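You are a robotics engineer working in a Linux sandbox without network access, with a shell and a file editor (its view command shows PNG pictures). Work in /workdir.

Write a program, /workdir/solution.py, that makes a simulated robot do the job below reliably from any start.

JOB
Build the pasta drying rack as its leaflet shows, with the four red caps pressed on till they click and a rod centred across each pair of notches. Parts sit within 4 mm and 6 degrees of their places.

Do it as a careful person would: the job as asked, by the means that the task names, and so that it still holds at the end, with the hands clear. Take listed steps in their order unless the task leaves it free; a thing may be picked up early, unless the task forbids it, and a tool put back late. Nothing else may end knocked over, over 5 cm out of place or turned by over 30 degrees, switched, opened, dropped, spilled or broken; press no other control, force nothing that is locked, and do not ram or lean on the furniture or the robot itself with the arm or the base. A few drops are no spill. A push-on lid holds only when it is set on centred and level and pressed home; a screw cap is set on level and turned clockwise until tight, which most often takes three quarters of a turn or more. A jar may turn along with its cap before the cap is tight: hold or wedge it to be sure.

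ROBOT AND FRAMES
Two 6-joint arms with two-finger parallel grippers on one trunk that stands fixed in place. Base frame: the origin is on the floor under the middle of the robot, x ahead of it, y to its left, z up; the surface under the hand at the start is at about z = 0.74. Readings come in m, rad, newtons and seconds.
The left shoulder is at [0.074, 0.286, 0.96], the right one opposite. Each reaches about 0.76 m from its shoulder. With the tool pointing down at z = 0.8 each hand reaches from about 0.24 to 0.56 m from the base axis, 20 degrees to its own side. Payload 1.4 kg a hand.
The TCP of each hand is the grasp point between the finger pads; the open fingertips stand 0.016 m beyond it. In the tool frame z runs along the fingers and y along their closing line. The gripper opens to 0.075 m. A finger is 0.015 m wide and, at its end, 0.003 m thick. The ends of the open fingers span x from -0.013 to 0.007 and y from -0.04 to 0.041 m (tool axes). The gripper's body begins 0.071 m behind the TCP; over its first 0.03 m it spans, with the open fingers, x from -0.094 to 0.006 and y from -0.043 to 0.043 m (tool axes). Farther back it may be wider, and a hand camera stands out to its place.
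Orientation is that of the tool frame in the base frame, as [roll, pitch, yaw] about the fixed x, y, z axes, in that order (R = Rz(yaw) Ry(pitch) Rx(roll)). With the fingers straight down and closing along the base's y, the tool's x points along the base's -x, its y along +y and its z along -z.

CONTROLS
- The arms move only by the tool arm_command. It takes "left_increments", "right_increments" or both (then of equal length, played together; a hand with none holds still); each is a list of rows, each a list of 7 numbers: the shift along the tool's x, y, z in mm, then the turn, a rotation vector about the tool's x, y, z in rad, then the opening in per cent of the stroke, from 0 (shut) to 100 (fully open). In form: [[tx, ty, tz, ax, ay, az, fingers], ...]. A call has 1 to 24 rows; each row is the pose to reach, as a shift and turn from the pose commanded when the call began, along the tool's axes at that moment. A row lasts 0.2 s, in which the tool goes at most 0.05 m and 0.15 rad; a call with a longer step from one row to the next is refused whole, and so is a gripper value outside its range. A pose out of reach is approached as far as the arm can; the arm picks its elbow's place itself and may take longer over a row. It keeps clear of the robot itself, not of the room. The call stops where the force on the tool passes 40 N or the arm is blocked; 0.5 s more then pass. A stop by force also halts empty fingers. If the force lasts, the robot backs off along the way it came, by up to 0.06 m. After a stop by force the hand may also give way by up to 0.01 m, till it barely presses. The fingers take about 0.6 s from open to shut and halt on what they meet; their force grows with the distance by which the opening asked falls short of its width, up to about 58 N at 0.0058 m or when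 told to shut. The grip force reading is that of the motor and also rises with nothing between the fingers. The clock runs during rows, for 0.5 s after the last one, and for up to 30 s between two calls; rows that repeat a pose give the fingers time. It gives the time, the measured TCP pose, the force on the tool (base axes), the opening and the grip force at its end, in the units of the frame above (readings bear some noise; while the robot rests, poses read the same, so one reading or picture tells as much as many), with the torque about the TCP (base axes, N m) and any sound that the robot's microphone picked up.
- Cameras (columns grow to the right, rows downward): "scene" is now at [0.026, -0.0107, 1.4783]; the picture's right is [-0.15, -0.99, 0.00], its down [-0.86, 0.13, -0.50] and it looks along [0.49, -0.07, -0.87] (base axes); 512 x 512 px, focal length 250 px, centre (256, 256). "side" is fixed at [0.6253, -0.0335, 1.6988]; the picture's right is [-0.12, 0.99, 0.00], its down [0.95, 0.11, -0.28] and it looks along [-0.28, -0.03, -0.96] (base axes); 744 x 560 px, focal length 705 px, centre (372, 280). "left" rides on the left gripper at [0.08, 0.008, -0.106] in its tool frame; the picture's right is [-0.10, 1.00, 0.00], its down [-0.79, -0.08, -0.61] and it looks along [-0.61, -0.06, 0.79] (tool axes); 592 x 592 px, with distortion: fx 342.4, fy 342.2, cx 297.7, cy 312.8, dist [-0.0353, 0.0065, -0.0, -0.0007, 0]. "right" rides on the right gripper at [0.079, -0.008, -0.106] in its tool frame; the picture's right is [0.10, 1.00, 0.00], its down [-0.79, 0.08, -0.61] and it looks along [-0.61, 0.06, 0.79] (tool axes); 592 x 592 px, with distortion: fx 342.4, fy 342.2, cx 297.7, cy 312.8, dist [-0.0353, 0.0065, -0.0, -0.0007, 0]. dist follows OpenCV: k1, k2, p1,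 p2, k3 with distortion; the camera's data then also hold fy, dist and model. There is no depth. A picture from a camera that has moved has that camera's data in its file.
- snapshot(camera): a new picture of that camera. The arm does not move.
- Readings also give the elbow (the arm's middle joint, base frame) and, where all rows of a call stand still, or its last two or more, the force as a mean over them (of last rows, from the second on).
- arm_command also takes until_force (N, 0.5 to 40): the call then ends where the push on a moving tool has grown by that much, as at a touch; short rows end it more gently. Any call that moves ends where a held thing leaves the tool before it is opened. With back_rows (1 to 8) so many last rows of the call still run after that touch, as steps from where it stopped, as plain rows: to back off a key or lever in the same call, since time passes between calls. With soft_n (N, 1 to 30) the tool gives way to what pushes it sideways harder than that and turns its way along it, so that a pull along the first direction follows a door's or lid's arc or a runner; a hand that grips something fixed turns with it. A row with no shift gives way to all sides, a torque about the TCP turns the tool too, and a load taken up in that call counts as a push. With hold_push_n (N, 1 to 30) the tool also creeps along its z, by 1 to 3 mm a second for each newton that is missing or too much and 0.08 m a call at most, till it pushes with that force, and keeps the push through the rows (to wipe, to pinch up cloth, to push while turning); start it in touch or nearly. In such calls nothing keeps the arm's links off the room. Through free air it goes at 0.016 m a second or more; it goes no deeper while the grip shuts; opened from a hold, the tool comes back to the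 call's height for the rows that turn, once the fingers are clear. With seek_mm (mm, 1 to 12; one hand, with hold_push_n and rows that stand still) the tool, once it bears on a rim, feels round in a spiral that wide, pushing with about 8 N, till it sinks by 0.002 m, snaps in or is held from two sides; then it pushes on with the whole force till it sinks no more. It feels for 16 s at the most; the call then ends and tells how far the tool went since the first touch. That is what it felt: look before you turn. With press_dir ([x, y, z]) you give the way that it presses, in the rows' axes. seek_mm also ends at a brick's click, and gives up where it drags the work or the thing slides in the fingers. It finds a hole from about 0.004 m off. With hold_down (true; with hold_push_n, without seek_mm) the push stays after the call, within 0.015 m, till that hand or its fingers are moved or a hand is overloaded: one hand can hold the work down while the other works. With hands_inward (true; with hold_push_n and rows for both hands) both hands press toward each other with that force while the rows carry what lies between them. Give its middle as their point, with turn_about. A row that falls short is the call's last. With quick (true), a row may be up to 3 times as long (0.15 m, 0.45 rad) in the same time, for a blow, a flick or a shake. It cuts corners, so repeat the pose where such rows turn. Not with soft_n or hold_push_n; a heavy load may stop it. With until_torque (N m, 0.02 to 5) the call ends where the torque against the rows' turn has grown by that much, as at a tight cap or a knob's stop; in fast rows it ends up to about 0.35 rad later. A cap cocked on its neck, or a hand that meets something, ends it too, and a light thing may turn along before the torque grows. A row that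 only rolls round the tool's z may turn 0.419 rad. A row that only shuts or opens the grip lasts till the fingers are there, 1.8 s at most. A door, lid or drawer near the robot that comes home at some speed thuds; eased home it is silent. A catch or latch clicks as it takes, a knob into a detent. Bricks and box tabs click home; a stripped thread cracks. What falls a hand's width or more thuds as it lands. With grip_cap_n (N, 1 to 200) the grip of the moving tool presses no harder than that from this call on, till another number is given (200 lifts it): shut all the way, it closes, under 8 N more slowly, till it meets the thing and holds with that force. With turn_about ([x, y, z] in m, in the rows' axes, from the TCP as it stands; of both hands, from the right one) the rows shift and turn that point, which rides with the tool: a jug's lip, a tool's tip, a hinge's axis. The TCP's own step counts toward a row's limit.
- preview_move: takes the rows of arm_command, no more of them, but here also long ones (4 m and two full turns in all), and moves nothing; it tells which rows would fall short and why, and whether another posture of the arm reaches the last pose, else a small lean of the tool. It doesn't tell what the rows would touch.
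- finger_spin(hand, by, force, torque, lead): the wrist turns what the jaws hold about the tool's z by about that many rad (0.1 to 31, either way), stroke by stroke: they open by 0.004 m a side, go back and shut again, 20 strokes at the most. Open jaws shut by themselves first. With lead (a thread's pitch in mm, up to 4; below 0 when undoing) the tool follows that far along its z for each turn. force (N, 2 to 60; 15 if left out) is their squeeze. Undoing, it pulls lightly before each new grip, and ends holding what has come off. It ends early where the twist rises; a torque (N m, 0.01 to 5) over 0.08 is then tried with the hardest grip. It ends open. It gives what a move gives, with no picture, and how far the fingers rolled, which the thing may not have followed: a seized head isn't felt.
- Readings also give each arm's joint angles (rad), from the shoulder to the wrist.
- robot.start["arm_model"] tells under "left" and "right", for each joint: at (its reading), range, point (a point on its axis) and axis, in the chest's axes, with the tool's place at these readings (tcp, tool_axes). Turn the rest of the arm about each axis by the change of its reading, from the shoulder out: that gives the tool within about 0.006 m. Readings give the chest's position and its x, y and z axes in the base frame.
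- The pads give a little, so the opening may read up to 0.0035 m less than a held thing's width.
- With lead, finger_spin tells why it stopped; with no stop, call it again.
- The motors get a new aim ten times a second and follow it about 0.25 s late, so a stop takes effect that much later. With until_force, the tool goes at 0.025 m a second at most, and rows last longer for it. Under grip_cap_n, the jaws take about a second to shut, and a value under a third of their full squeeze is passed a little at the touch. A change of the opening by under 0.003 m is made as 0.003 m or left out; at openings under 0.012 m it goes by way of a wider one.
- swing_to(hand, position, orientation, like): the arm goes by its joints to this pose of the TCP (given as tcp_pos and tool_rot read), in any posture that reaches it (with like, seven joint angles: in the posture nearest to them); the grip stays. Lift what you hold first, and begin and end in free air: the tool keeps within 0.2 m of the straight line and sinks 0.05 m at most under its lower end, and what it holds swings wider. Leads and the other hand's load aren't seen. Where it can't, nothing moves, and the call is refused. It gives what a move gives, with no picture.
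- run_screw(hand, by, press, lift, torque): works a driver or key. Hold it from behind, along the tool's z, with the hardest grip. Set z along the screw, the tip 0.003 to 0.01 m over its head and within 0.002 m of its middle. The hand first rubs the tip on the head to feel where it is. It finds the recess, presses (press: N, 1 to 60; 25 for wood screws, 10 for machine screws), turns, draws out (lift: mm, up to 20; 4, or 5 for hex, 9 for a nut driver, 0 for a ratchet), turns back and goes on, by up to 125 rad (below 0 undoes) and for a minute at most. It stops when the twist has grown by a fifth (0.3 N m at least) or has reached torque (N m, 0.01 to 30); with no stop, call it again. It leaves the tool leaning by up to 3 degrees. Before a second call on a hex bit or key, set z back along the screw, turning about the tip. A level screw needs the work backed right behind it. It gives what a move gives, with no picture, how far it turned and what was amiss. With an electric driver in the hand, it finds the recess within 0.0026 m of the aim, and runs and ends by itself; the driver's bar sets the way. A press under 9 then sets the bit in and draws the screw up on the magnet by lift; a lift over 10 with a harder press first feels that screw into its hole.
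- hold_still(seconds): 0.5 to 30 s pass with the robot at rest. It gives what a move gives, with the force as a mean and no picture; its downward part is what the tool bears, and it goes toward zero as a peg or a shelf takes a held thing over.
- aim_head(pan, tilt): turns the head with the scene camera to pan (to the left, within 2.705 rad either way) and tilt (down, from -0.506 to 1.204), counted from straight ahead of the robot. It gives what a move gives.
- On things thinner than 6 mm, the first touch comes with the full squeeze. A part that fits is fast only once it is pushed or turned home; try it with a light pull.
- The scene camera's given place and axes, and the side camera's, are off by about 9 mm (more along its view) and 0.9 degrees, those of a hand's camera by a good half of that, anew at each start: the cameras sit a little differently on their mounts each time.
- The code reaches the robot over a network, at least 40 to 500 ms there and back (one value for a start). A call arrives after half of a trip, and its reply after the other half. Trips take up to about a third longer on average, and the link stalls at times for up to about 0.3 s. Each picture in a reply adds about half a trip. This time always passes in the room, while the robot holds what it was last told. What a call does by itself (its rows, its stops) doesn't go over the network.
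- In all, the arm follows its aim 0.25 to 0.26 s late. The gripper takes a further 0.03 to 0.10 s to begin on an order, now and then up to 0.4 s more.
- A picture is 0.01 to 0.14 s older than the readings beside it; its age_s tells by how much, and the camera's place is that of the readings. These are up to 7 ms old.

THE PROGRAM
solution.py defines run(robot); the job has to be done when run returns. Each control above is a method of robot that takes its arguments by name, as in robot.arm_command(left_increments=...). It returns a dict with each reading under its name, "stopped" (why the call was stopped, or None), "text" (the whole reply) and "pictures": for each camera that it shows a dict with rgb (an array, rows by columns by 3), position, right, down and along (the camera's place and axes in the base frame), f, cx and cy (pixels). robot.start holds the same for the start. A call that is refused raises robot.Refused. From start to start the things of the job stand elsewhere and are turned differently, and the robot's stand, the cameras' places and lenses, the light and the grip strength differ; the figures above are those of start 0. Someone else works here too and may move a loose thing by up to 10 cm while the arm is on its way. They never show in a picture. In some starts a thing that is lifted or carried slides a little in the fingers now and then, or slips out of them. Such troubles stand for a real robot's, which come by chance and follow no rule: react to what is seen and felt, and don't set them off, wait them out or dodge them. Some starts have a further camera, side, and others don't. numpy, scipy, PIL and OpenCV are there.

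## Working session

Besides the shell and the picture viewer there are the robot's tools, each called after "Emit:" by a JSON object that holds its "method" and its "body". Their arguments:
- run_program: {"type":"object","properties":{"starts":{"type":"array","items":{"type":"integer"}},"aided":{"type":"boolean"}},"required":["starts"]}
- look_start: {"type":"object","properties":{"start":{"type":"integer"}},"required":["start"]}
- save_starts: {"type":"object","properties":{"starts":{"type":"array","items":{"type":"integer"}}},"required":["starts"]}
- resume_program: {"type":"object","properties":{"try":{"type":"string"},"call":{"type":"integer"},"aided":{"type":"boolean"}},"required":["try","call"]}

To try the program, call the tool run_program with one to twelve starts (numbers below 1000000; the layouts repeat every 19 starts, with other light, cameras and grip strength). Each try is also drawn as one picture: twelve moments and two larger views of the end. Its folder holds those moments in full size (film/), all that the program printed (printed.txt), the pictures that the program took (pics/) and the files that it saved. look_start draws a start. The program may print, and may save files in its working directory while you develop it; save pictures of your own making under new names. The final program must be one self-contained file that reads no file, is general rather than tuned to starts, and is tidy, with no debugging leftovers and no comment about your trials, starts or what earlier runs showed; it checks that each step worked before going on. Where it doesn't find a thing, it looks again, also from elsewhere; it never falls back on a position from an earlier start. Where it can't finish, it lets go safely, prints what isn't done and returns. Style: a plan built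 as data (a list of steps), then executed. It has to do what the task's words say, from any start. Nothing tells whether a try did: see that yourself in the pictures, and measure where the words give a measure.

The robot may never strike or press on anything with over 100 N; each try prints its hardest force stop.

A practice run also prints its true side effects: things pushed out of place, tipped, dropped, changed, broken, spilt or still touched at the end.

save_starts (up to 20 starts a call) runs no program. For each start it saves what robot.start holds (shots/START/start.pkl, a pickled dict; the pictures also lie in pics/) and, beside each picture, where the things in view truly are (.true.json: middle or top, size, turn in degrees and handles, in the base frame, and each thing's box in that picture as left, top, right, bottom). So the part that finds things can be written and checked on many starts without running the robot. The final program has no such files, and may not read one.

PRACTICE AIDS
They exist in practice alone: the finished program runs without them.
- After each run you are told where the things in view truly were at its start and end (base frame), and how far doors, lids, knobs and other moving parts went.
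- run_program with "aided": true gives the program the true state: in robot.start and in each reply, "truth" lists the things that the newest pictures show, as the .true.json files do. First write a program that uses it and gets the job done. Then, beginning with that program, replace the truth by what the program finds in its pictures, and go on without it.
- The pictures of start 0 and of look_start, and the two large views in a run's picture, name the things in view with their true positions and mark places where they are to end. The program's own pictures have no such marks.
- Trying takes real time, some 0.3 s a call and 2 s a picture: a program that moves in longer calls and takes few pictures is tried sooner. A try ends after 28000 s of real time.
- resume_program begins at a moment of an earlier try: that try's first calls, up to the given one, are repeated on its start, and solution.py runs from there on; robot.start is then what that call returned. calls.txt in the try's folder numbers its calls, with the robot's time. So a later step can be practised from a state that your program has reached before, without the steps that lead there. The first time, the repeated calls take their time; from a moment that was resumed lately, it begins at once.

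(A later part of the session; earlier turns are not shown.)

```bash
cd /workdir; sed -n 1560,1930p solution.py
```

```text
# Spots of the table to look at, each from so many sides.
SURVEY = {'right': [((0.29, -0.28), 1), ((0.28, -0.06), 1), ((0.45, -0.08), 4), ((0.6, -0.12), 1), ((0.45, -0.32), 2)],
          'left': [((0.42, 0.18), 2), ((0.45, -0.04), 4), ((0.29, 0.04), 1)]}


def lookouts(arm, spot, count, seed=0):
    """Joint vectors, as unlike each other as can be, from which the camera sees a spot well clear of the fingers."""
    options = []
    for swerve, tilt, slope in itertools.product(np.linspace(-0.45, 0.45, 7), np.linspace(0, 0.5, 6), (0.33, 0.12)):
        pose = hand_pose((0, 0, LOOK_HEIGHT), heading(spot - arm_root(arm.hand)[:2, 3]) + swerve, tilt)
        eye, ray = (pose @ arm.to_camera)[:3, 3], pose[:3, :3] @ [-slope, 0, 1]
        pose = shift(*(spot - (eye + ray * (TABLE_Z - eye[2]) / ray[2])[:2])) @ pose
        q = joints_for(arm.hand, pose)
        room = min(joint_room(q), 0.1) + min(pose[0, 3] - 0.22, 0) + 0.2 * slope - 0.001 * (abs(swerve) + tilt)
        if joint_room(q) > 0.02:
            options.append((room, q))
    options.sort(key=lambda option: -option[0])
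    options = np.array([q for room, q in options if room > options[0][0] - 0.03]).reshape(-1, 6)
    chosen = list(options[np.random.default_rng(seed).integers(len(options), size=1) if seed else slice(1)])
    while 0 < len(chosen) < count:
        chosen.append(options[np.linalg.norm(options[:, None] - chosen, axis=2).min(1).argmax()])
    return chosen


def look_at(arm, spots):
    """Views of some spots of the table, each from as many sides as it says. The arm stays above everything."""
    world, views = arm.world, []
    goals = [q for spot, count in spots for q in lookouts(arm, np.array(spot), count, world.searches)]
    try:
        while goals:
            world.headroom = [HEADROOM] if views or not world.furniture else []
            arm.grip = STROKE if world.headroom else arm.grip
            arm.travel(goals.pop(joint_distance(np.array(goals), arm.q).argmin()))
            views.append(arm.picture(keep=True))
    finally:
        world.headroom = []
    return views


def sight_base(arm, views, sightings):
    """Adds to the sightings the views that show all the base's holes. While these are few, it adds more views."""
    new = views
    for last in (False, False, True):
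        found = [(view, arm.world.base_holes(view)) for view in new]
        sightings += [Sighting(view, *holes) for view, holes in found if holes]
        if last or not sightings or sum(sighting.view in views for sighting in sightings) >= 4:
            return
        arm.world.searches += 1
        new = look_at(arm, [(np.median([sighting.pose[:2, 3] for sighting in sightings], 0), 3)])
        views += new


def find_base(world, sightings):
    """Finds the base and, by it, the errors of the arms' readings."""
    before = world.belief.save()
    while all(sum(view.stance.hand == hand for view, _, _ in sightings) >= 2 for hand in SIDE):
        world.seated['base'] = Part(world.belief, BASES, sightings[0].pose, [0.05, 0.05, 2e-4, 0.001, 0.001, 0.2])
        errors = world.calibrate([(view, pixels) for view, pixels, _ in sightings])
        if errors.max() < 0.8:
            world.parts = [world.base]
            return
        world.belief.restore(before)
        del sightings[errors.argmax()]
    raise Trouble('the base is not seen well enough')


def survey(world):
    """Looks the table over from above and finds all the parts, those that may hide others first."""
    views, sightings = [], []
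    for hand, spots in SURVEY.items():
        own = look_at(world.arms[hand], spots)
        world.arms[hand].find_camera(own)
        if not world.parts:
            sight_base(world.arms[hand], own, sightings)
        views += own
    world.searches += 1
    if not world.parts:
        find_base(world, sightings)
    for kind in (RAILS, RODS, POSTS, CAPS):
        world.discover(views, kind)
        if len(world.all(kind)) < kind.count:
            raise Trouble(f'not every {kind.name} is seen')
        if kind is POSTS and not world.furniture:
            world.add_furniture(views)
    world.worktop = ConvexHull(np.vstack([carry(part.pose, part.shape.skin)[:, :2] for part in world.parts])).equations


def search(world, part):
    """Finds a lost part again: round where it last was, else anywhere on the table."""
    spot, views = part.pose[:2, 3], []
    arms = sorted((arm for arm in world.arms.values() if not arm.load),
                  key=lambda arm: np.linalg.norm(arm_root(arm.hand)[:2, 3] - spot))
    rounds = [(arm, [(spot, 4)]) for arm in arms] + [(arm, SURVEY[arm.hand]) for arm in arms]
    for (arm, spots), needed in zip(rounds, np.linspace(0.74, 0.58, len(rounds))):
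        world.searches += 1
        new = look_at(arm, spots)
        views += new
        world.take_stock(new)
        if new and world.find_again(views, part, needed):
            return
    raise Trouble(f'a {part.kind.name} is not found again')


# ---------------------------------------------------------------- taking parts and laying them down

# How far things may shift: on the table, in the closing fingers, in the shut fingers, and when they are let go.
NUDGE = np.array([0.004, 0.004, 1e-4, 1e-4, 1e-4, 0.03])
CLOSING = np.array([0.001, 0.002, 0.001, 0.015, 0.015, 0.02])
SLIDING = np.array([0.003, 0.0002, 0.004, 0.002, 0.06, 0.002])
RELEASE = np.array([0.002, 0.002, 0.002, 0.02, 0.02, 0.02])
PLAY = {'post': [0, 0, 0, 0.008, 0.008, 0], 'rail': [0.001, 0.001, 0, 0.008, 0, 0.008],
        'cap': [0.001, 0.001, 0, 0.008, 0.008, 0], 'rod': [0, 0.001, 0.001, 0.008, 0, 0]}


def about_pads(part, sigma):
    """Shifts and turns of a held part about the finger pads, in the part's own axes."""
    return adjoint(inverse(part.local) @ shift(*PADS)) * sigma


def note_held(arm, part):
    """Takes in that the fingers have shut on a part, and that their flat pads hold its axis midway between them."""
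    arm.load, arm.clicked, part.origin = part, False, part.pose
    part.hand_over(arm.stance, np.zeros(6))
    part.loosen(about_pads(part, CLOSING))
    for z in carry(inverse(part.local), PADS)[2] + np.array([-0.05, 0.05]):
        arm.world.belief.tie(part, z * UP, arm.stance, 0, [1, 5e-4, 1])


def tie_down(world, part, seat):
    """Takes in that a part's key points meet the things that bear it in a seat."""
    sigma = np.array([0.003 if part.kind is RODS else 3e-4, 3e-4, 3e-4])
    for name, point in seat.marks:
        mark = carry(world.seated[name].pose, point)
        key = min(HANDLING[part.kind.name].keys, key=lambda key: np.linalg.norm(carry(part.pose, key) - mark))
        world.belief.tie(part, key, world.seated[name], point, sigma)


def allow_play(world):
    """The rack is loosely jointed, and settles a little differently each time that it is touched."""
    seated = [part for part in world.parts if part.seat]
    for part in seated:
        part.loosen(PLAY[part.kind.name])
    for part in seated:
        tie_down(world, part, part.seat)


def see_rack(world, view, *others):
    """Follows the rack, which may have been nudged, in a view. Tells for each part in sight whether it is there."""
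    def nudged():
        world.base.loosen(NUDGE)
        allow_play(world)

    parts = [*world.seated.values(), *others]
    seen = world.track(view, parts, nudged)
    return seen


def see_swing(arm, view):
    """Tells whether a view shows the load swung down on the pads, and takes that in."""
    part, world, options = arm.load, arm.world, []
    for local in [part.local] + arm.swings():
        part.put(arm.stance, local, np.zeros(6))
        part.loosen(about_pads(part, SLIDING))
        options.append((world.agreement([view], part), local))
    share, local = max(options, key=lambda option: option[0])
    part.put(arm.stance, local if share > max(0.7, options[0][0] + 0.1) else options[0][1], np.zeros(6))
    part.loosen(about_pads(part, SLIDING))
    return world.track(view, [part]).get(part)


def see_load(arm, view):
    """Follows the load, which may have slid or swung down in the fingers, in a view."""
    part = arm.load
    if arm.emptied:
        raise Trouble(f'the {part.kind.name} has slipped out')
    down = np.r_[-UP @ part.pose[:3, :3], 0, 0, 0]
    drops = np.arange(0, 0.07 if part.kind is POSTS else 0.01, 0.012)
    seen = arm.world.track(view, [part], *(partial(part.loosen, about_pads(part, SLIDING), drop * down)
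                                           for drop in drops)).get(part)
    if not seen and arm.swings():
        seen = see_swing(arm, view)
    return seen


def home_in(arm, look, goal, points, tolerance):
    """Creeps down to the pose goal(), looking after each step, till some points of the tool's frame are over their
    places within the tolerance. That is eased where the arm does not settle so finely."""
    for steps in range(20):
        look()
        miss = carry(arm.pose, points()) - carry(goal(), points())
        height, aside = miss[:, 2].min(), np.linalg.norm(miss[:, :2], axis=1).max()
        if aside < tolerance * max(1, steps / 5) and -0.0035 < height < 0.004:
            return
        arm.check_free()
        arm.steer(shift(z=max(height - 0.005, 0) if height > -0.002 else 0.008) @ goal(), points(), height > 0)
    raise Trouble(f'the {arm.hand} arm does not settle')


def take_hold(arm, part, grip, spin):
    """Grips a part where it is, less deeply if the fingers would shut on its holder too. One that has been moved is
    given up, even a rail that lies whole notches off."""
    handling, world = handling_of(part), arm.world
    spare = 0.004 - Scene(world.furniture).gap(carry(part.pose @ turn(2, spin) @ grip, FINGERS[1].skin), 0.004)
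    doubts = [partial(part.loosen, part.kind.sigma, notches * NOTCH_PITCH * np.eye(6)[1])
              for notches in ((0, -1, 1, -2, 2, -3, 3) if part.kind is RAILS else [0])]

    def grasp(height):
        return shift(z=height + spare) @ part.pose @ turn(2, spin) @ grip

    def look(hidden_will_do=True):
        before, seen = part.pose, world.track(arm.picture(), [part], *doubts).get(part)
        if not (seen or seen is None and hidden_will_do) or np.linalg.norm((part.pose - before)[:3, 3]) > 0.018:
            world.lose(part)
            raise Trouble(f'the {part.kind.name} is not where it was')

    arm.grip = handling.opening
    arm.travel(arm.readings_for(grasp(handling.wait)))
    look(False)
    arm.glide(grasp(handling.aim + 0.007))
    home_in(arm, look, lambda: grasp(handling.aim), lambda: [PADS], 0.0015)
    arm.steer(grasp(0.004), [PADS])
    for _ in range(3):
        arm.steer(grasp(0), [PADS])
        if arm.pose[2, 3] > grasp(-0.002)[2, 3]:
            break
    look()
    if np.linalg.norm((arm.pose - grasp(0))[:3, 3]) > 0.008:
        raise Trouble(f'the fingers are not round the {part.kind.name}')
    arm.set_grip(0)
    if abs(arm.opening - handling.width + 0.0015) > 0.002:
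        world.lose(part)
        raise Trouble(f'the fingers shut to {arm.opening:.4f} m on the {part.kind.name}')
    note_held(arm, part)


def lift(arm):
    arm.rise(HANDLING[arm.load.kind.name].wait)
    see_load(arm, arm.picture())


def let_go(arm):
    """Opens the fingers and draws them up clear of the part that they held."""
    handling, arm.load = handling_of(arm.load), None
    arm.set_grip(handling.opening)
    arm.rise(handling.wait)


def release_at(arm, spot):
    """Carries the load to a spot and lets it go there."""
    part, world, handling = arm.load, arm.world, handling_of(arm.load)
    _, spin = best_spin(arm, Scene(world.pieces([part])), spot, inverse(part.local), handling, handling.wait)
    spot, in_hole = spot @ turn(2, spin), part.kind is POSTS and spot[2, 2] > 0.9
    hover = 0.008 + TENON * in_hole

    def goal(height):
        return shift(z=height) @ spot @ inverse(part.local)

    def points():
        return carry(part.local, handling.keys)

    def look():
        view = arm.picture()
        see_rack(world, view)
        see_load(arm, view)

    arm.travel(arm.readings_for(goal(handling.wait)))
    look()
    arm.glide(goal(hover + 0.01))
    home_in(arm, look, lambda: goal(hover), points, 0.001 if in_hole else 0.003)
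    arm.steer(goal(-0.002), points(), False)
    part.put(None, spot, part.kind.sigma)
    let_go(arm)


def lay_down(arm, spot):
    """Leaves the load on a spot, and looks whether it has stayed there."""
    part, world = arm.load, arm.world
    release_at(arm, spot)
    if not world.track(arm.picture(), [part]).get(part):
        world.lose(part)
        raise Trouble(f'the {part.kind.name} does not lie where it was put')


# ---------------------------------------------------------------- setting parts in their seats

HOVER = 0.005
SEAT_TOLERANCE = {'post': [0.005, 0.005, 0.003], 'rail': [0.005, 0.005, 0.003], 'cap': [0.005, 0.005, 0.0015],
                  'rod': [0.0026, 0.004, 0.003]}
PRESSES = (8, 14, 20, 26, 26)
# Where to try a part on its seat, along the camera's line of sight and across it.
PECKS = 0.002 * np.array([(0, 0)] + sorted(itertools.product((0, -1, 1, -2, 2), (0, 1, -1)),
                                           key=lambda peck: np.hypot(peck[0], 1.2 * peck[1])))


def seat_pose(world, seat, height=0.0):
    """The pose of a part in its seat, or so high above it, by where the things that bear it stand now."""
    keys = np.array(HANDLING[seat.kind.name].keys)
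    marks = np.array([carry(world.seated[name].pose, point + height * UP) for name, point in seat.marks])
    pose = world.base.pose @ seat.place
    have, want = pose[:3, :3] @ unit(keys[1] - keys[0]), unit(marks[1] - marks[0])
    pose = twist(np.r_[0, 0, 0, np.cross(have, want)]) @ pose
    return shift(*(marks - carry(pose, keys)).mean(0)) @ pose


def seat_misses(world, part, seat):
    """How far a part's key points are from their places in a seat, whichever way round it lies."""
    keys = HANDLING[part.kind.name].keys
    have, want = carry(part.pose, keys), carry(seat_pose(world, seat), keys)
    return min(have - want, have[::-1] - want, key=np.linalg.norm)


def has_entered(world, part, seat):
    misses = seat_misses(world, part, seat)
    return -0.01 < misses[:, 2].max() < HANDLING[seat.kind.name].depth - 0.005 and np.abs(misses[:, :2]).max() < 0.01


def sits_right(world, part, seat):
    return (np.abs(seat_misses(world, part, seat)) < SEAT_TOLERANCE[seat.kind.name]).all()


def note_seated(world, part, seat):
    part.hand_over(world.base, np.zeros(6))
    part.seat, world.seated[seat.name] = seat, part
    tie_down(world, part, seat)


class Fitting:
    """An arm that sets its load into a seat."""

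    def __init__(self, arm, seat):
        self.arm, self.seat, self.part, self.world = arm, seat, arm.load, arm.world
        self.handling, self.aside = handling_of(arm.load), np.eye(4)
        score, self.spin = best_spin(arm, Scene(self.world.pieces([self.part])), seat_pose(self.world, seat),
                                     inverse(self.part.local), self.handling, self.handling.depth + OVER_SEAT)
        if self.is_in():
            self.spin = heading((inverse(seat_pose(self.world, seat)) @ self.part.pose)[:2, 0])
        elif score == -np.inf:
            lay_down(arm, self.part.origin)
            raise Trouble(f'the {seat.kind.name} does not sit well enough in the fingers')

    def goal(self, height):
        """The tool's pose with the load so high above its seat."""
        return self.aside @ seat_pose(self.world, self.seat, height) @ turn(2, self.spin) @ inverse(self.part.local)

    def ahead(self):
        """The level direction in which the camera looks."""
        return unit(self.goal(0)[:3, :3] @ [-1, 0, 1] * [1, 1, 0])

    def points(self):
        return carry(self.part.local, self.handling.keys)

    def misses(self):
        return seat_misses(self.world, self.part, self.seat)

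    def height(self):
        return self.misses()[:, 2].max()

    def is_in(self):
        return has_entered(self.world, self.part, self.seat) or self.part.kind is CAPS and self.arm.clicked

    def look(self):
        view = self.arm.picture()
        seen = see_rack(self.world, view)
        see_load(self.arm, view)
        return seen

    def lower(self, height):
        self.arm.steer(self.goal(height), self.points(), False)

    def come_over(self):
        """Brings a load that may swing down in the fingers so high over its seat that it would not catch the rack."""
```

```bash
cd /workdir; sed -n 1930,2270p solution.py
```

```text
        """Brings a load that may swing down in the fingers so high over its seat that it would not catch the rack."""
        arm, low = self.arm, self.goal(self.handling.depth + OVER_SEAT)
        poses = [shift(z=rise) @ low @ turn_about(PADS, 1, -tilt)
                 for rise in np.arange(0, 0.13, 0.02) for tilt in np.arange(0, 0.7, 0.15)]
        postures = [q for q in map(arm.stance.readings_for, poses) if joint_room(q) > 0.08]
        if postures:
            arm.travel(max(postures, key=lambda q: len(arm.harmless_swings(q)) - 8 * joint_distance(q, postures[0])))
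            see_swing(arm, arm.picture())

    def approach(self):
        """Brings the load over its seat, and makes sure of the rack: from farther back, if it is out of sight. Rails
        and rods count last for that, as they look much the same a notch farther on."""
        arm = self.arm
        allow_play(self.world)
        if self.part.kind is RODS:
            self.come_over()
        for back in (0.0, 0.07):
            arm.travel(arm.readings_for(shift(*-back * self.ahead()) @ self.goal(self.handling.depth + OVER_SEAT)))
            seen = self.look()
            if seen:
                break
        telling = [part for part in seen if part.kind not in (RAILS, RODS)] or seen
        if not seen or np.mean([seen[part] for part in telling]) < 0.5:
            self.world.lose(self.world.base)
            raise Trouble('the rack is not where it was')
        if back:
            arm.travel(arm.readings_for(self.goal(self.handling.depth + OVER_SEAT)))

    def enter(self):
        """Tries the load on its seat, and round about it, till it goes in. If it won't, it is put back to be found
        and picked up afresh; a post is kept in hand, and the base is looked for again if nothing stands on it."""
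        depth = self.handling.depth
        for peck in PECKS:
            self.aside = shift(*carry(turn(2, heading(self.ahead())), [*peck, 0]))
            self.arm.glide(self.goal(depth + HOVER + 0.011), 0.008)
            home_in(self.arm, self.look, lambda: self.goal(depth + HOVER), self.points, 0.0009)
            self.lower(max(depth - 0.01, self.handling.floor))
            self.look()
            if self.is_in():
                return
            allow_play(self.world)
        self.arm.glide(self.goal(depth + OVER_SEAT), 0.008)
        if self.part.kind is not POSTS:
            lay_down(self.arm, self.part.origin)
            self.world.lose(self.part)
        elif len(self.world.seated) == 1:
            self.world.lose(self.world.base)
        raise Trouble(f'the {self.seat.kind.name} does not go in')

    def sink(self):
        """Lowers the load by stages till it is home, or with a rod till it is centred just over the notches' floors."""
        floor = self.handling.floor
        for _ in range(6):
            if self.height() < floor + 0.003 and (self.part.kind is not RODS or abs(self.misses()[0, 0]) < 0.0012):
                return
            self.lower(max(self.height() - 0.012, floor))
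            if self.height() < floor + 0.007:
                self.look()

    def press_on(self):
        """Presses the load straight down with growing force till it clicks."""
        arm = self.arm
        lead = np.clip(arm.aim - arm.q, *arm.lags)
        for force in PRESSES:
            if arm.clicked:
                break
            aim = arm.readings_for(self.goal(max(self.height() - 0.002, -0.001)))
            with suppress(Trouble):
                arm.command([aim + lead + arm.yield_to(force, self.part.pose[:3, 3])])

    def finish(self):
        """Brings the entered load home, lets go, and looks whether it has stayed in its seat."""
        arm, part, world = self.arm, self.part, self.world
        (self.press_on if part.kind is CAPS else self.sink)()
        clicked = part.kind is CAPS and arm.clicked
        if part.kind is not RODS:
            arm.relax()
        part.hand_over(world.base, RELEASE)
        let_go(arm)
        allow_play(world)
        if part.kind is RODS and self.is_in():
            tie_down(world, part, self.seat)
        if not see_rack(world, arm.picture(), part).get(part) and not clicked:
            world.lose(part)
            raise Trouble(f'the {part.kind.name} is not seen in its seat')
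        if not sits_right(world, part, self.seat) and not clicked:
            raise Trouble(f'the {part.kind.name} does not sit right')
        note_seated(world, part, self.seat)


# ---------------------------------------------------------------- the steps

# A seat has its part's pose on the base and, for each key point of the part, the thing and the point that it meets.
Seat = namedtuple('Seat', 'name kind place marks')
CORNER_NAMES = dict(zip(('far left', 'far right', 'near left', 'near right'), CORNERS))
SEATS = (
    [Seat(f'{name} post', POSTS, shift(x, y), [('base', [x, y, z]) for z in (-TENON, 0.02)])
     for name, (x, y) in CORNER_NAMES.items()]
    + [Seat(f'{row} rail', RAILS, shift(x, 0, POST_BODY),
            [(f'{row} {end} post', [0, 0, POST_BODY]) for end in ('right', 'left')])
       for row, x in (('far', HOLE_X), ('near', -HOLE_X))]
    + [Seat(f'{name} cap', CAPS, shift(x, y, POST_BODY + RAIL_HEIGHT),
            [(f'{name} post', [0, 0, POST_BODY + RAIL_HEIGHT + z]) for z in (0, 0.01)])
       for name, (x, y) in CORNER_NAMES.items()]
    + [Seat(f'rod {number}', RODS, shift(0, y, POST_BODY + NOTCH_FLOOR + ROD_RADIUS) @ turn(1, np.pi / 2),
            [(f'{row} rail', [0, y, NOTCH_FLOOR + ROD_RADIUS]) for row in ('near', 'far')])
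       for number, y in enumerate(NOTCHES, 1)])


def seats_for(kind):
    return [seat for seat in SEATS if seat.kind is kind]


def loose(world, kind):
    return [part for part in world.all(kind) if not part.seat]


def on_rack(world, part):
    x, y, z = carry(inverse(world.base.pose), part.pose[:3, 3])
    return abs(x) < 0.1 and abs(y) < 0.14 and (z > 0.1 or part.kind is POSTS)


def seat_holds(world, pieces, seat):
    """How much worse than the best one each arm and grip is for a seat."""
    rise = HANDLING[seat.kind.name].depth + OVER_SEAT
    scores = holds(world, pieces, seat.kind, world.base.pose @ seat.place, rise)[0]
    return scores - max(scores.max(), -9)


def foresee(world, seat, without):
    """The pieces that will stand about when it comes to a seat, but for the rails that lie loose now."""
    filled = itertools.takewhile(lambda other: other is not seat and other.kind is not CAPS, SEATS)
    return world.pieces(world.all(POSTS) + world.all(RAILS) + [without]) + [
        (other.kind.shape, world.base.pose @ other.place) for other in filled]


def within_reach(world, part, later, there, rise=None):
    here = holds(world, later + [(part.shape, part.pose)], part.kind, part.pose, rise)
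    return choose_grasp(world, part, here, there).score > AWKWARD


def lay_over(world, part, later, there, spots=None):
    """Moves a part to a spot from which it is more easily taken on. Tells whether there was such a spot."""
    now = world.pieces([part])
    _, choice, spot = choose_layover(world, part, spots or free_spots(world, now, part.kind), now, later, there)
    if not choice or np.linalg.norm((spot - part.pose)[:3, 3]) < 0.01:
        return False
    take_hold(*choice[1:])
    lift(choice.arm)
    lay_down(choice.arm, spot)
    return True


def turn_over(world, part):
    """Stands a fallen rail or cap up again, or brings a fallen post or rod within reach if it is not."""
    seat = next(seat for seat in seats_for(part.kind) if seat.name not in world.seated)
    for _ in range(3):
        if part.kind is not RODS and part.pose[2, 2] > 0.9:
            return
        choice, spot = choose_turnover(world, part, world.base.pose @ seat.place)
        if not choice:
            return
        take_hold(*choice[1:])
        lift(choice.arm)
        release_at(choice.arm, spot)
        world.lose(part)
        search(world, part)


def put_back(world):
    for arm in world.arms.values():
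        if arm.load:
            lay_down(arm, arm.load.origin)


def clear_caps(world):
    """Fetches the caps that the rack would stand in the way of."""
    put_back(world)
    seat = seats_for(CAPS)[-1]
    for cap in loose(world, CAPS):
        later = foresee(world, seat, cap)
        there = seat_holds(world, later, seat)
        if not within_reach(world, cap, later, there, 0.15):
            lay_over(world, cap, later, there)


def clear_rails(world):
    """Moves the rails out from under the trunk, if the posts would stand in the way of doing that later."""
    put_back(world)
    first, second = sorted(loose(world, RAILS), key=lambda rail: -rail.pose[0, 3])
    laters = [foresee(world, seat, None) for seat in seats_for(RAILS)]
    far, near = ((later, seat_holds(world, later, seat)) for later, seat in zip(laters, seats_for(RAILS)))
    if within_reach(world, first, *far) and (within_reach(world, second, *near) or choose_layover(
            world, second, free_spots(world, laters[1], RAILS), laters[1], *near)[0] > 2 * AWKWARD):
        return
    if first.pose[2, 3] < TABLE_Z + BASE_HEIGHT / 2:
        lay_over(world, first, *far, [world.base.pose @ shift(x) for x in (0, -0.015)])
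    for _ in range(3):
        if within_reach(world, second, *near) or not lay_over(world, second, *near):
            break


def choose_part(world, seat):
    """The best grasp of a loose part for a seat. One that lies on the rack comes first, one out of reach is moved."""
    for _ in range(3):
        pieces, parts = world.pieces(), loose(world, seat.kind)
        astray = [part for part in parts if on_rack(world, part)]
        astray = [part for part in astray if has_entered(world, part, seat)] or astray
        parts, there = astray or parts, seat_holds(world, world.pieces(astray), seat)
        choices = [choose_grasp(world, part, holds(world, pieces, part.kind, part.pose), there) for part in parts]
        choices += [choose_flat_grasp(world, choice.part, choice.part.pose, world.base.pose @ seat.place)
                    for choice in choices if choice.part.fallen and choice.score == -np.inf]
        choices.sort(key=lambda choice: -choice.score - 5 * choice.part.fallen)
        if choices[0].score > AWKWARD or seat.kind not in (RAILS, CAPS) or not any(
                lay_over(world, choice.part, world.pieces([choice.part]), there)
                for choice in choices if choice.score < AWKWARD):
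            break
    if choices[0].score == -np.inf:
        raise Trouble(f'no arm can bring a {seat.kind.name} there')
    return choices[0]


def fit_part(world, seat):
    """Sets a part in a seat: the one in hand, the one that is there already, or the handiest loose one."""
    if seat.name in world.seated:
        return
    for part in loose(world, seat.kind):
        if not part.parent or part.parent is world.base:
            if has_entered(world, part, seat) and sits_right(world, part, seat):
                return note_seated(world, part, seat)
    arm = next((arm for arm in world.arms.values() if arm.load), None)
    if not arm:
        _, arm, part, grip, spin = choose_part(world, seat)
        take_hold(arm, part, grip, spin)
        if not has_entered(world, part, seat):
            lift(arm)
    fitting = Fitting(arm, seat)
    if not fitting.is_in():
        fitting.approach()
        fitting.enter()
    fitting.finish()


def check_rack(world):
    """Looks the caps and rods over from several sides, after fitting again those that an earlier look found amiss."""
    seats = seats_for(CAPS) + seats_for(RODS)
    for seat in seats:
        fit_part(world, seat)
    views = [view for arm in world.arms.values() for view in look_at(arm, [(world.base.pose[:2, 3], 2)])]
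    allow_play(world)
    for view in views:
        see_rack(world, view)
    for seat in seats:
        part = world.seated[seat.name]
        seen = world.agreement(views, part) > 0.4
        if not seen or part.kind is RODS and not sits_right(world, part, seat):
            world.seated.pop(seat.name).seat = None
        if not seen:
            world.lose(part)
    amiss = [seat.name for seat in seats if seat.name not in world.seated]
    if amiss:
        raise Trouble(f'not in place: {", ".join(amiss)}')


def withdraw(world):
    """Puts down what the hands hold and takes them out of the way."""
    put_back(world)
    for arm in world.arms.values():
        arm.rest()


# ---------------------------------------------------------------- the plan

Step = namedtuple('Step', 'text action arguments attempts')


def make_plan():
    return [Step('find the parts', survey, (), 3),
            Step('bring the caps within reach', clear_caps, (), 4),
            Step('bring the rails within reach', clear_rails, (), 4),
            *(Step(f'fit the {seat.name}', fit_part, (seat,), 6) for seat in SEATS),
            Step('check the rack', check_rack, (), 4),
            Step('take the hands away', withdraw, (), 3)]


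def wake(robot):
    """The world with both arms in it, each lifted a little and told where it is."""
    world = World()
    world.arms = {hand: Arm(robot, world, hand) for hand in SIDE}
    for arm in world.arms.values():
        arm.swing(arm.q - [0, 0.2, 0, 0, 0, 0])
    return world


def recover(world):
    """After trouble: sees what the hands still hold, draws the empty ones up, finds what is lost and turns over what
    has fallen."""
    for arm in world.arms.values():
        if arm.emptied:
            world.lose(arm.load)
            arm.load.fallen, arm.load = True, None
        if arm.load:
            see_load(arm, arm.picture())
        elif not arm.resting:
            arm.draw_up()
    while world.lost:
        search(world, world.lost[0])
    for part in list(world.parts):
        if part.fallen and not part.seat and not any(arm.load for arm in world.arms.values()):
            turn_over(world, part)


def carry_out(robot, world, step):
    for arm in world.arms.values():
        arm.snags.clear()
    for attempt in range(step.attempts):
        try:
            if attempt:
                recover(world)
            step.action(world, *step.arguments)
            return True
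        except (Trouble, robot.Refused) as trouble:
            print(f'{step.text}: {trouble}')
    return False


def run(robot):
    plan = make_plan()
    world = wake(robot)
    for number, step in enumerate(plan):
        if not carry_out(robot, world, step):
            print('Not done:', '; '.join(left.text for left in plan[number:]))
            world.lost.clear()
            carry_out(robot, world, plan[-1])
            break
```

```bash
cd /workdir; grep -n -B3 -A3 "seen = world.track(view, parts, nudged)" src/i_handle.py; grep -n "NEAR_TAN\|NEAR_RED" src/*.py; grep -n -A16 "^def carry_out" src/z_plan.py; grep -n -A14 "^def run" src/z_plan.py; tail -c 200 src/a_geom.py | cat -A | tail -4; head -3 src/b_shapes.py | cat -A
```

```text
49-        allow_play(world)
50-
51-    parts = [*world.seated.values(), *others]
52:    seen = world.track(view, parts, nudged)
53-    note('  rack', ''.join({None: '.', True: 'o', False: 'X'}[seen.get(p)] for p in parts))  #dev
54-    return seen
55-
src/b_shapes.py:4:TAN, RED, BROWN, BRIGHT, NEAR_TAN, NEAR_RED, OTHER = range(7)
src/d_view.py:187:        channels[near] += NEAR_TAN
43:def carry_out(robot, world, step):
44-    for arm in world.arms.values():
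45-        arm.snags.clear()
46-    for attempt in range(step.attempts):
47-        try:
48-            if attempt:
49-                recover(world)
50-            step.action(world, *step.arguments)
51-            return True
52-        except (Trouble, robot.Refused) as trouble:
53-            print(f'{step.text}: {trouble}')
54-            note('TROUBLE', step.text, trouble)  #dev
55-    return False
56-
57-
58-def run(robot):
59-    robot = Recorder(robot)  #dev
58:def run(robot):
59-    robot = Recorder(robot)  #dev
60-    plan = make_plan()
61-    world = wake(robot) if not RESUME else None
62-    for number, step in enumerate(plan):
63-        if RESUME and number < RESUME[1]: continue  #dev
64-        world = checkpoint(robot, world, number, step)  #dev
65-        if not carry_out(robot, world, step):
66-            print('Not done:', '; '.join(left.text for left in plan[number:]))
67-            world.lost.clear()
68-            carry_out(robot, world, plan[-1])
69-            break
70-    checkpoint(robot, world, len(plan), None)  #dev
    if q is None:$
        return -1.0$
    return min((q - JOINT_RANGE[:, 0]).min(), (JOINT_RANGE[:, 1] - q).min(), (q[2] - 0.5) / 2)$
$
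$
# ---------------------------------------------------------------- shapes$
$
```

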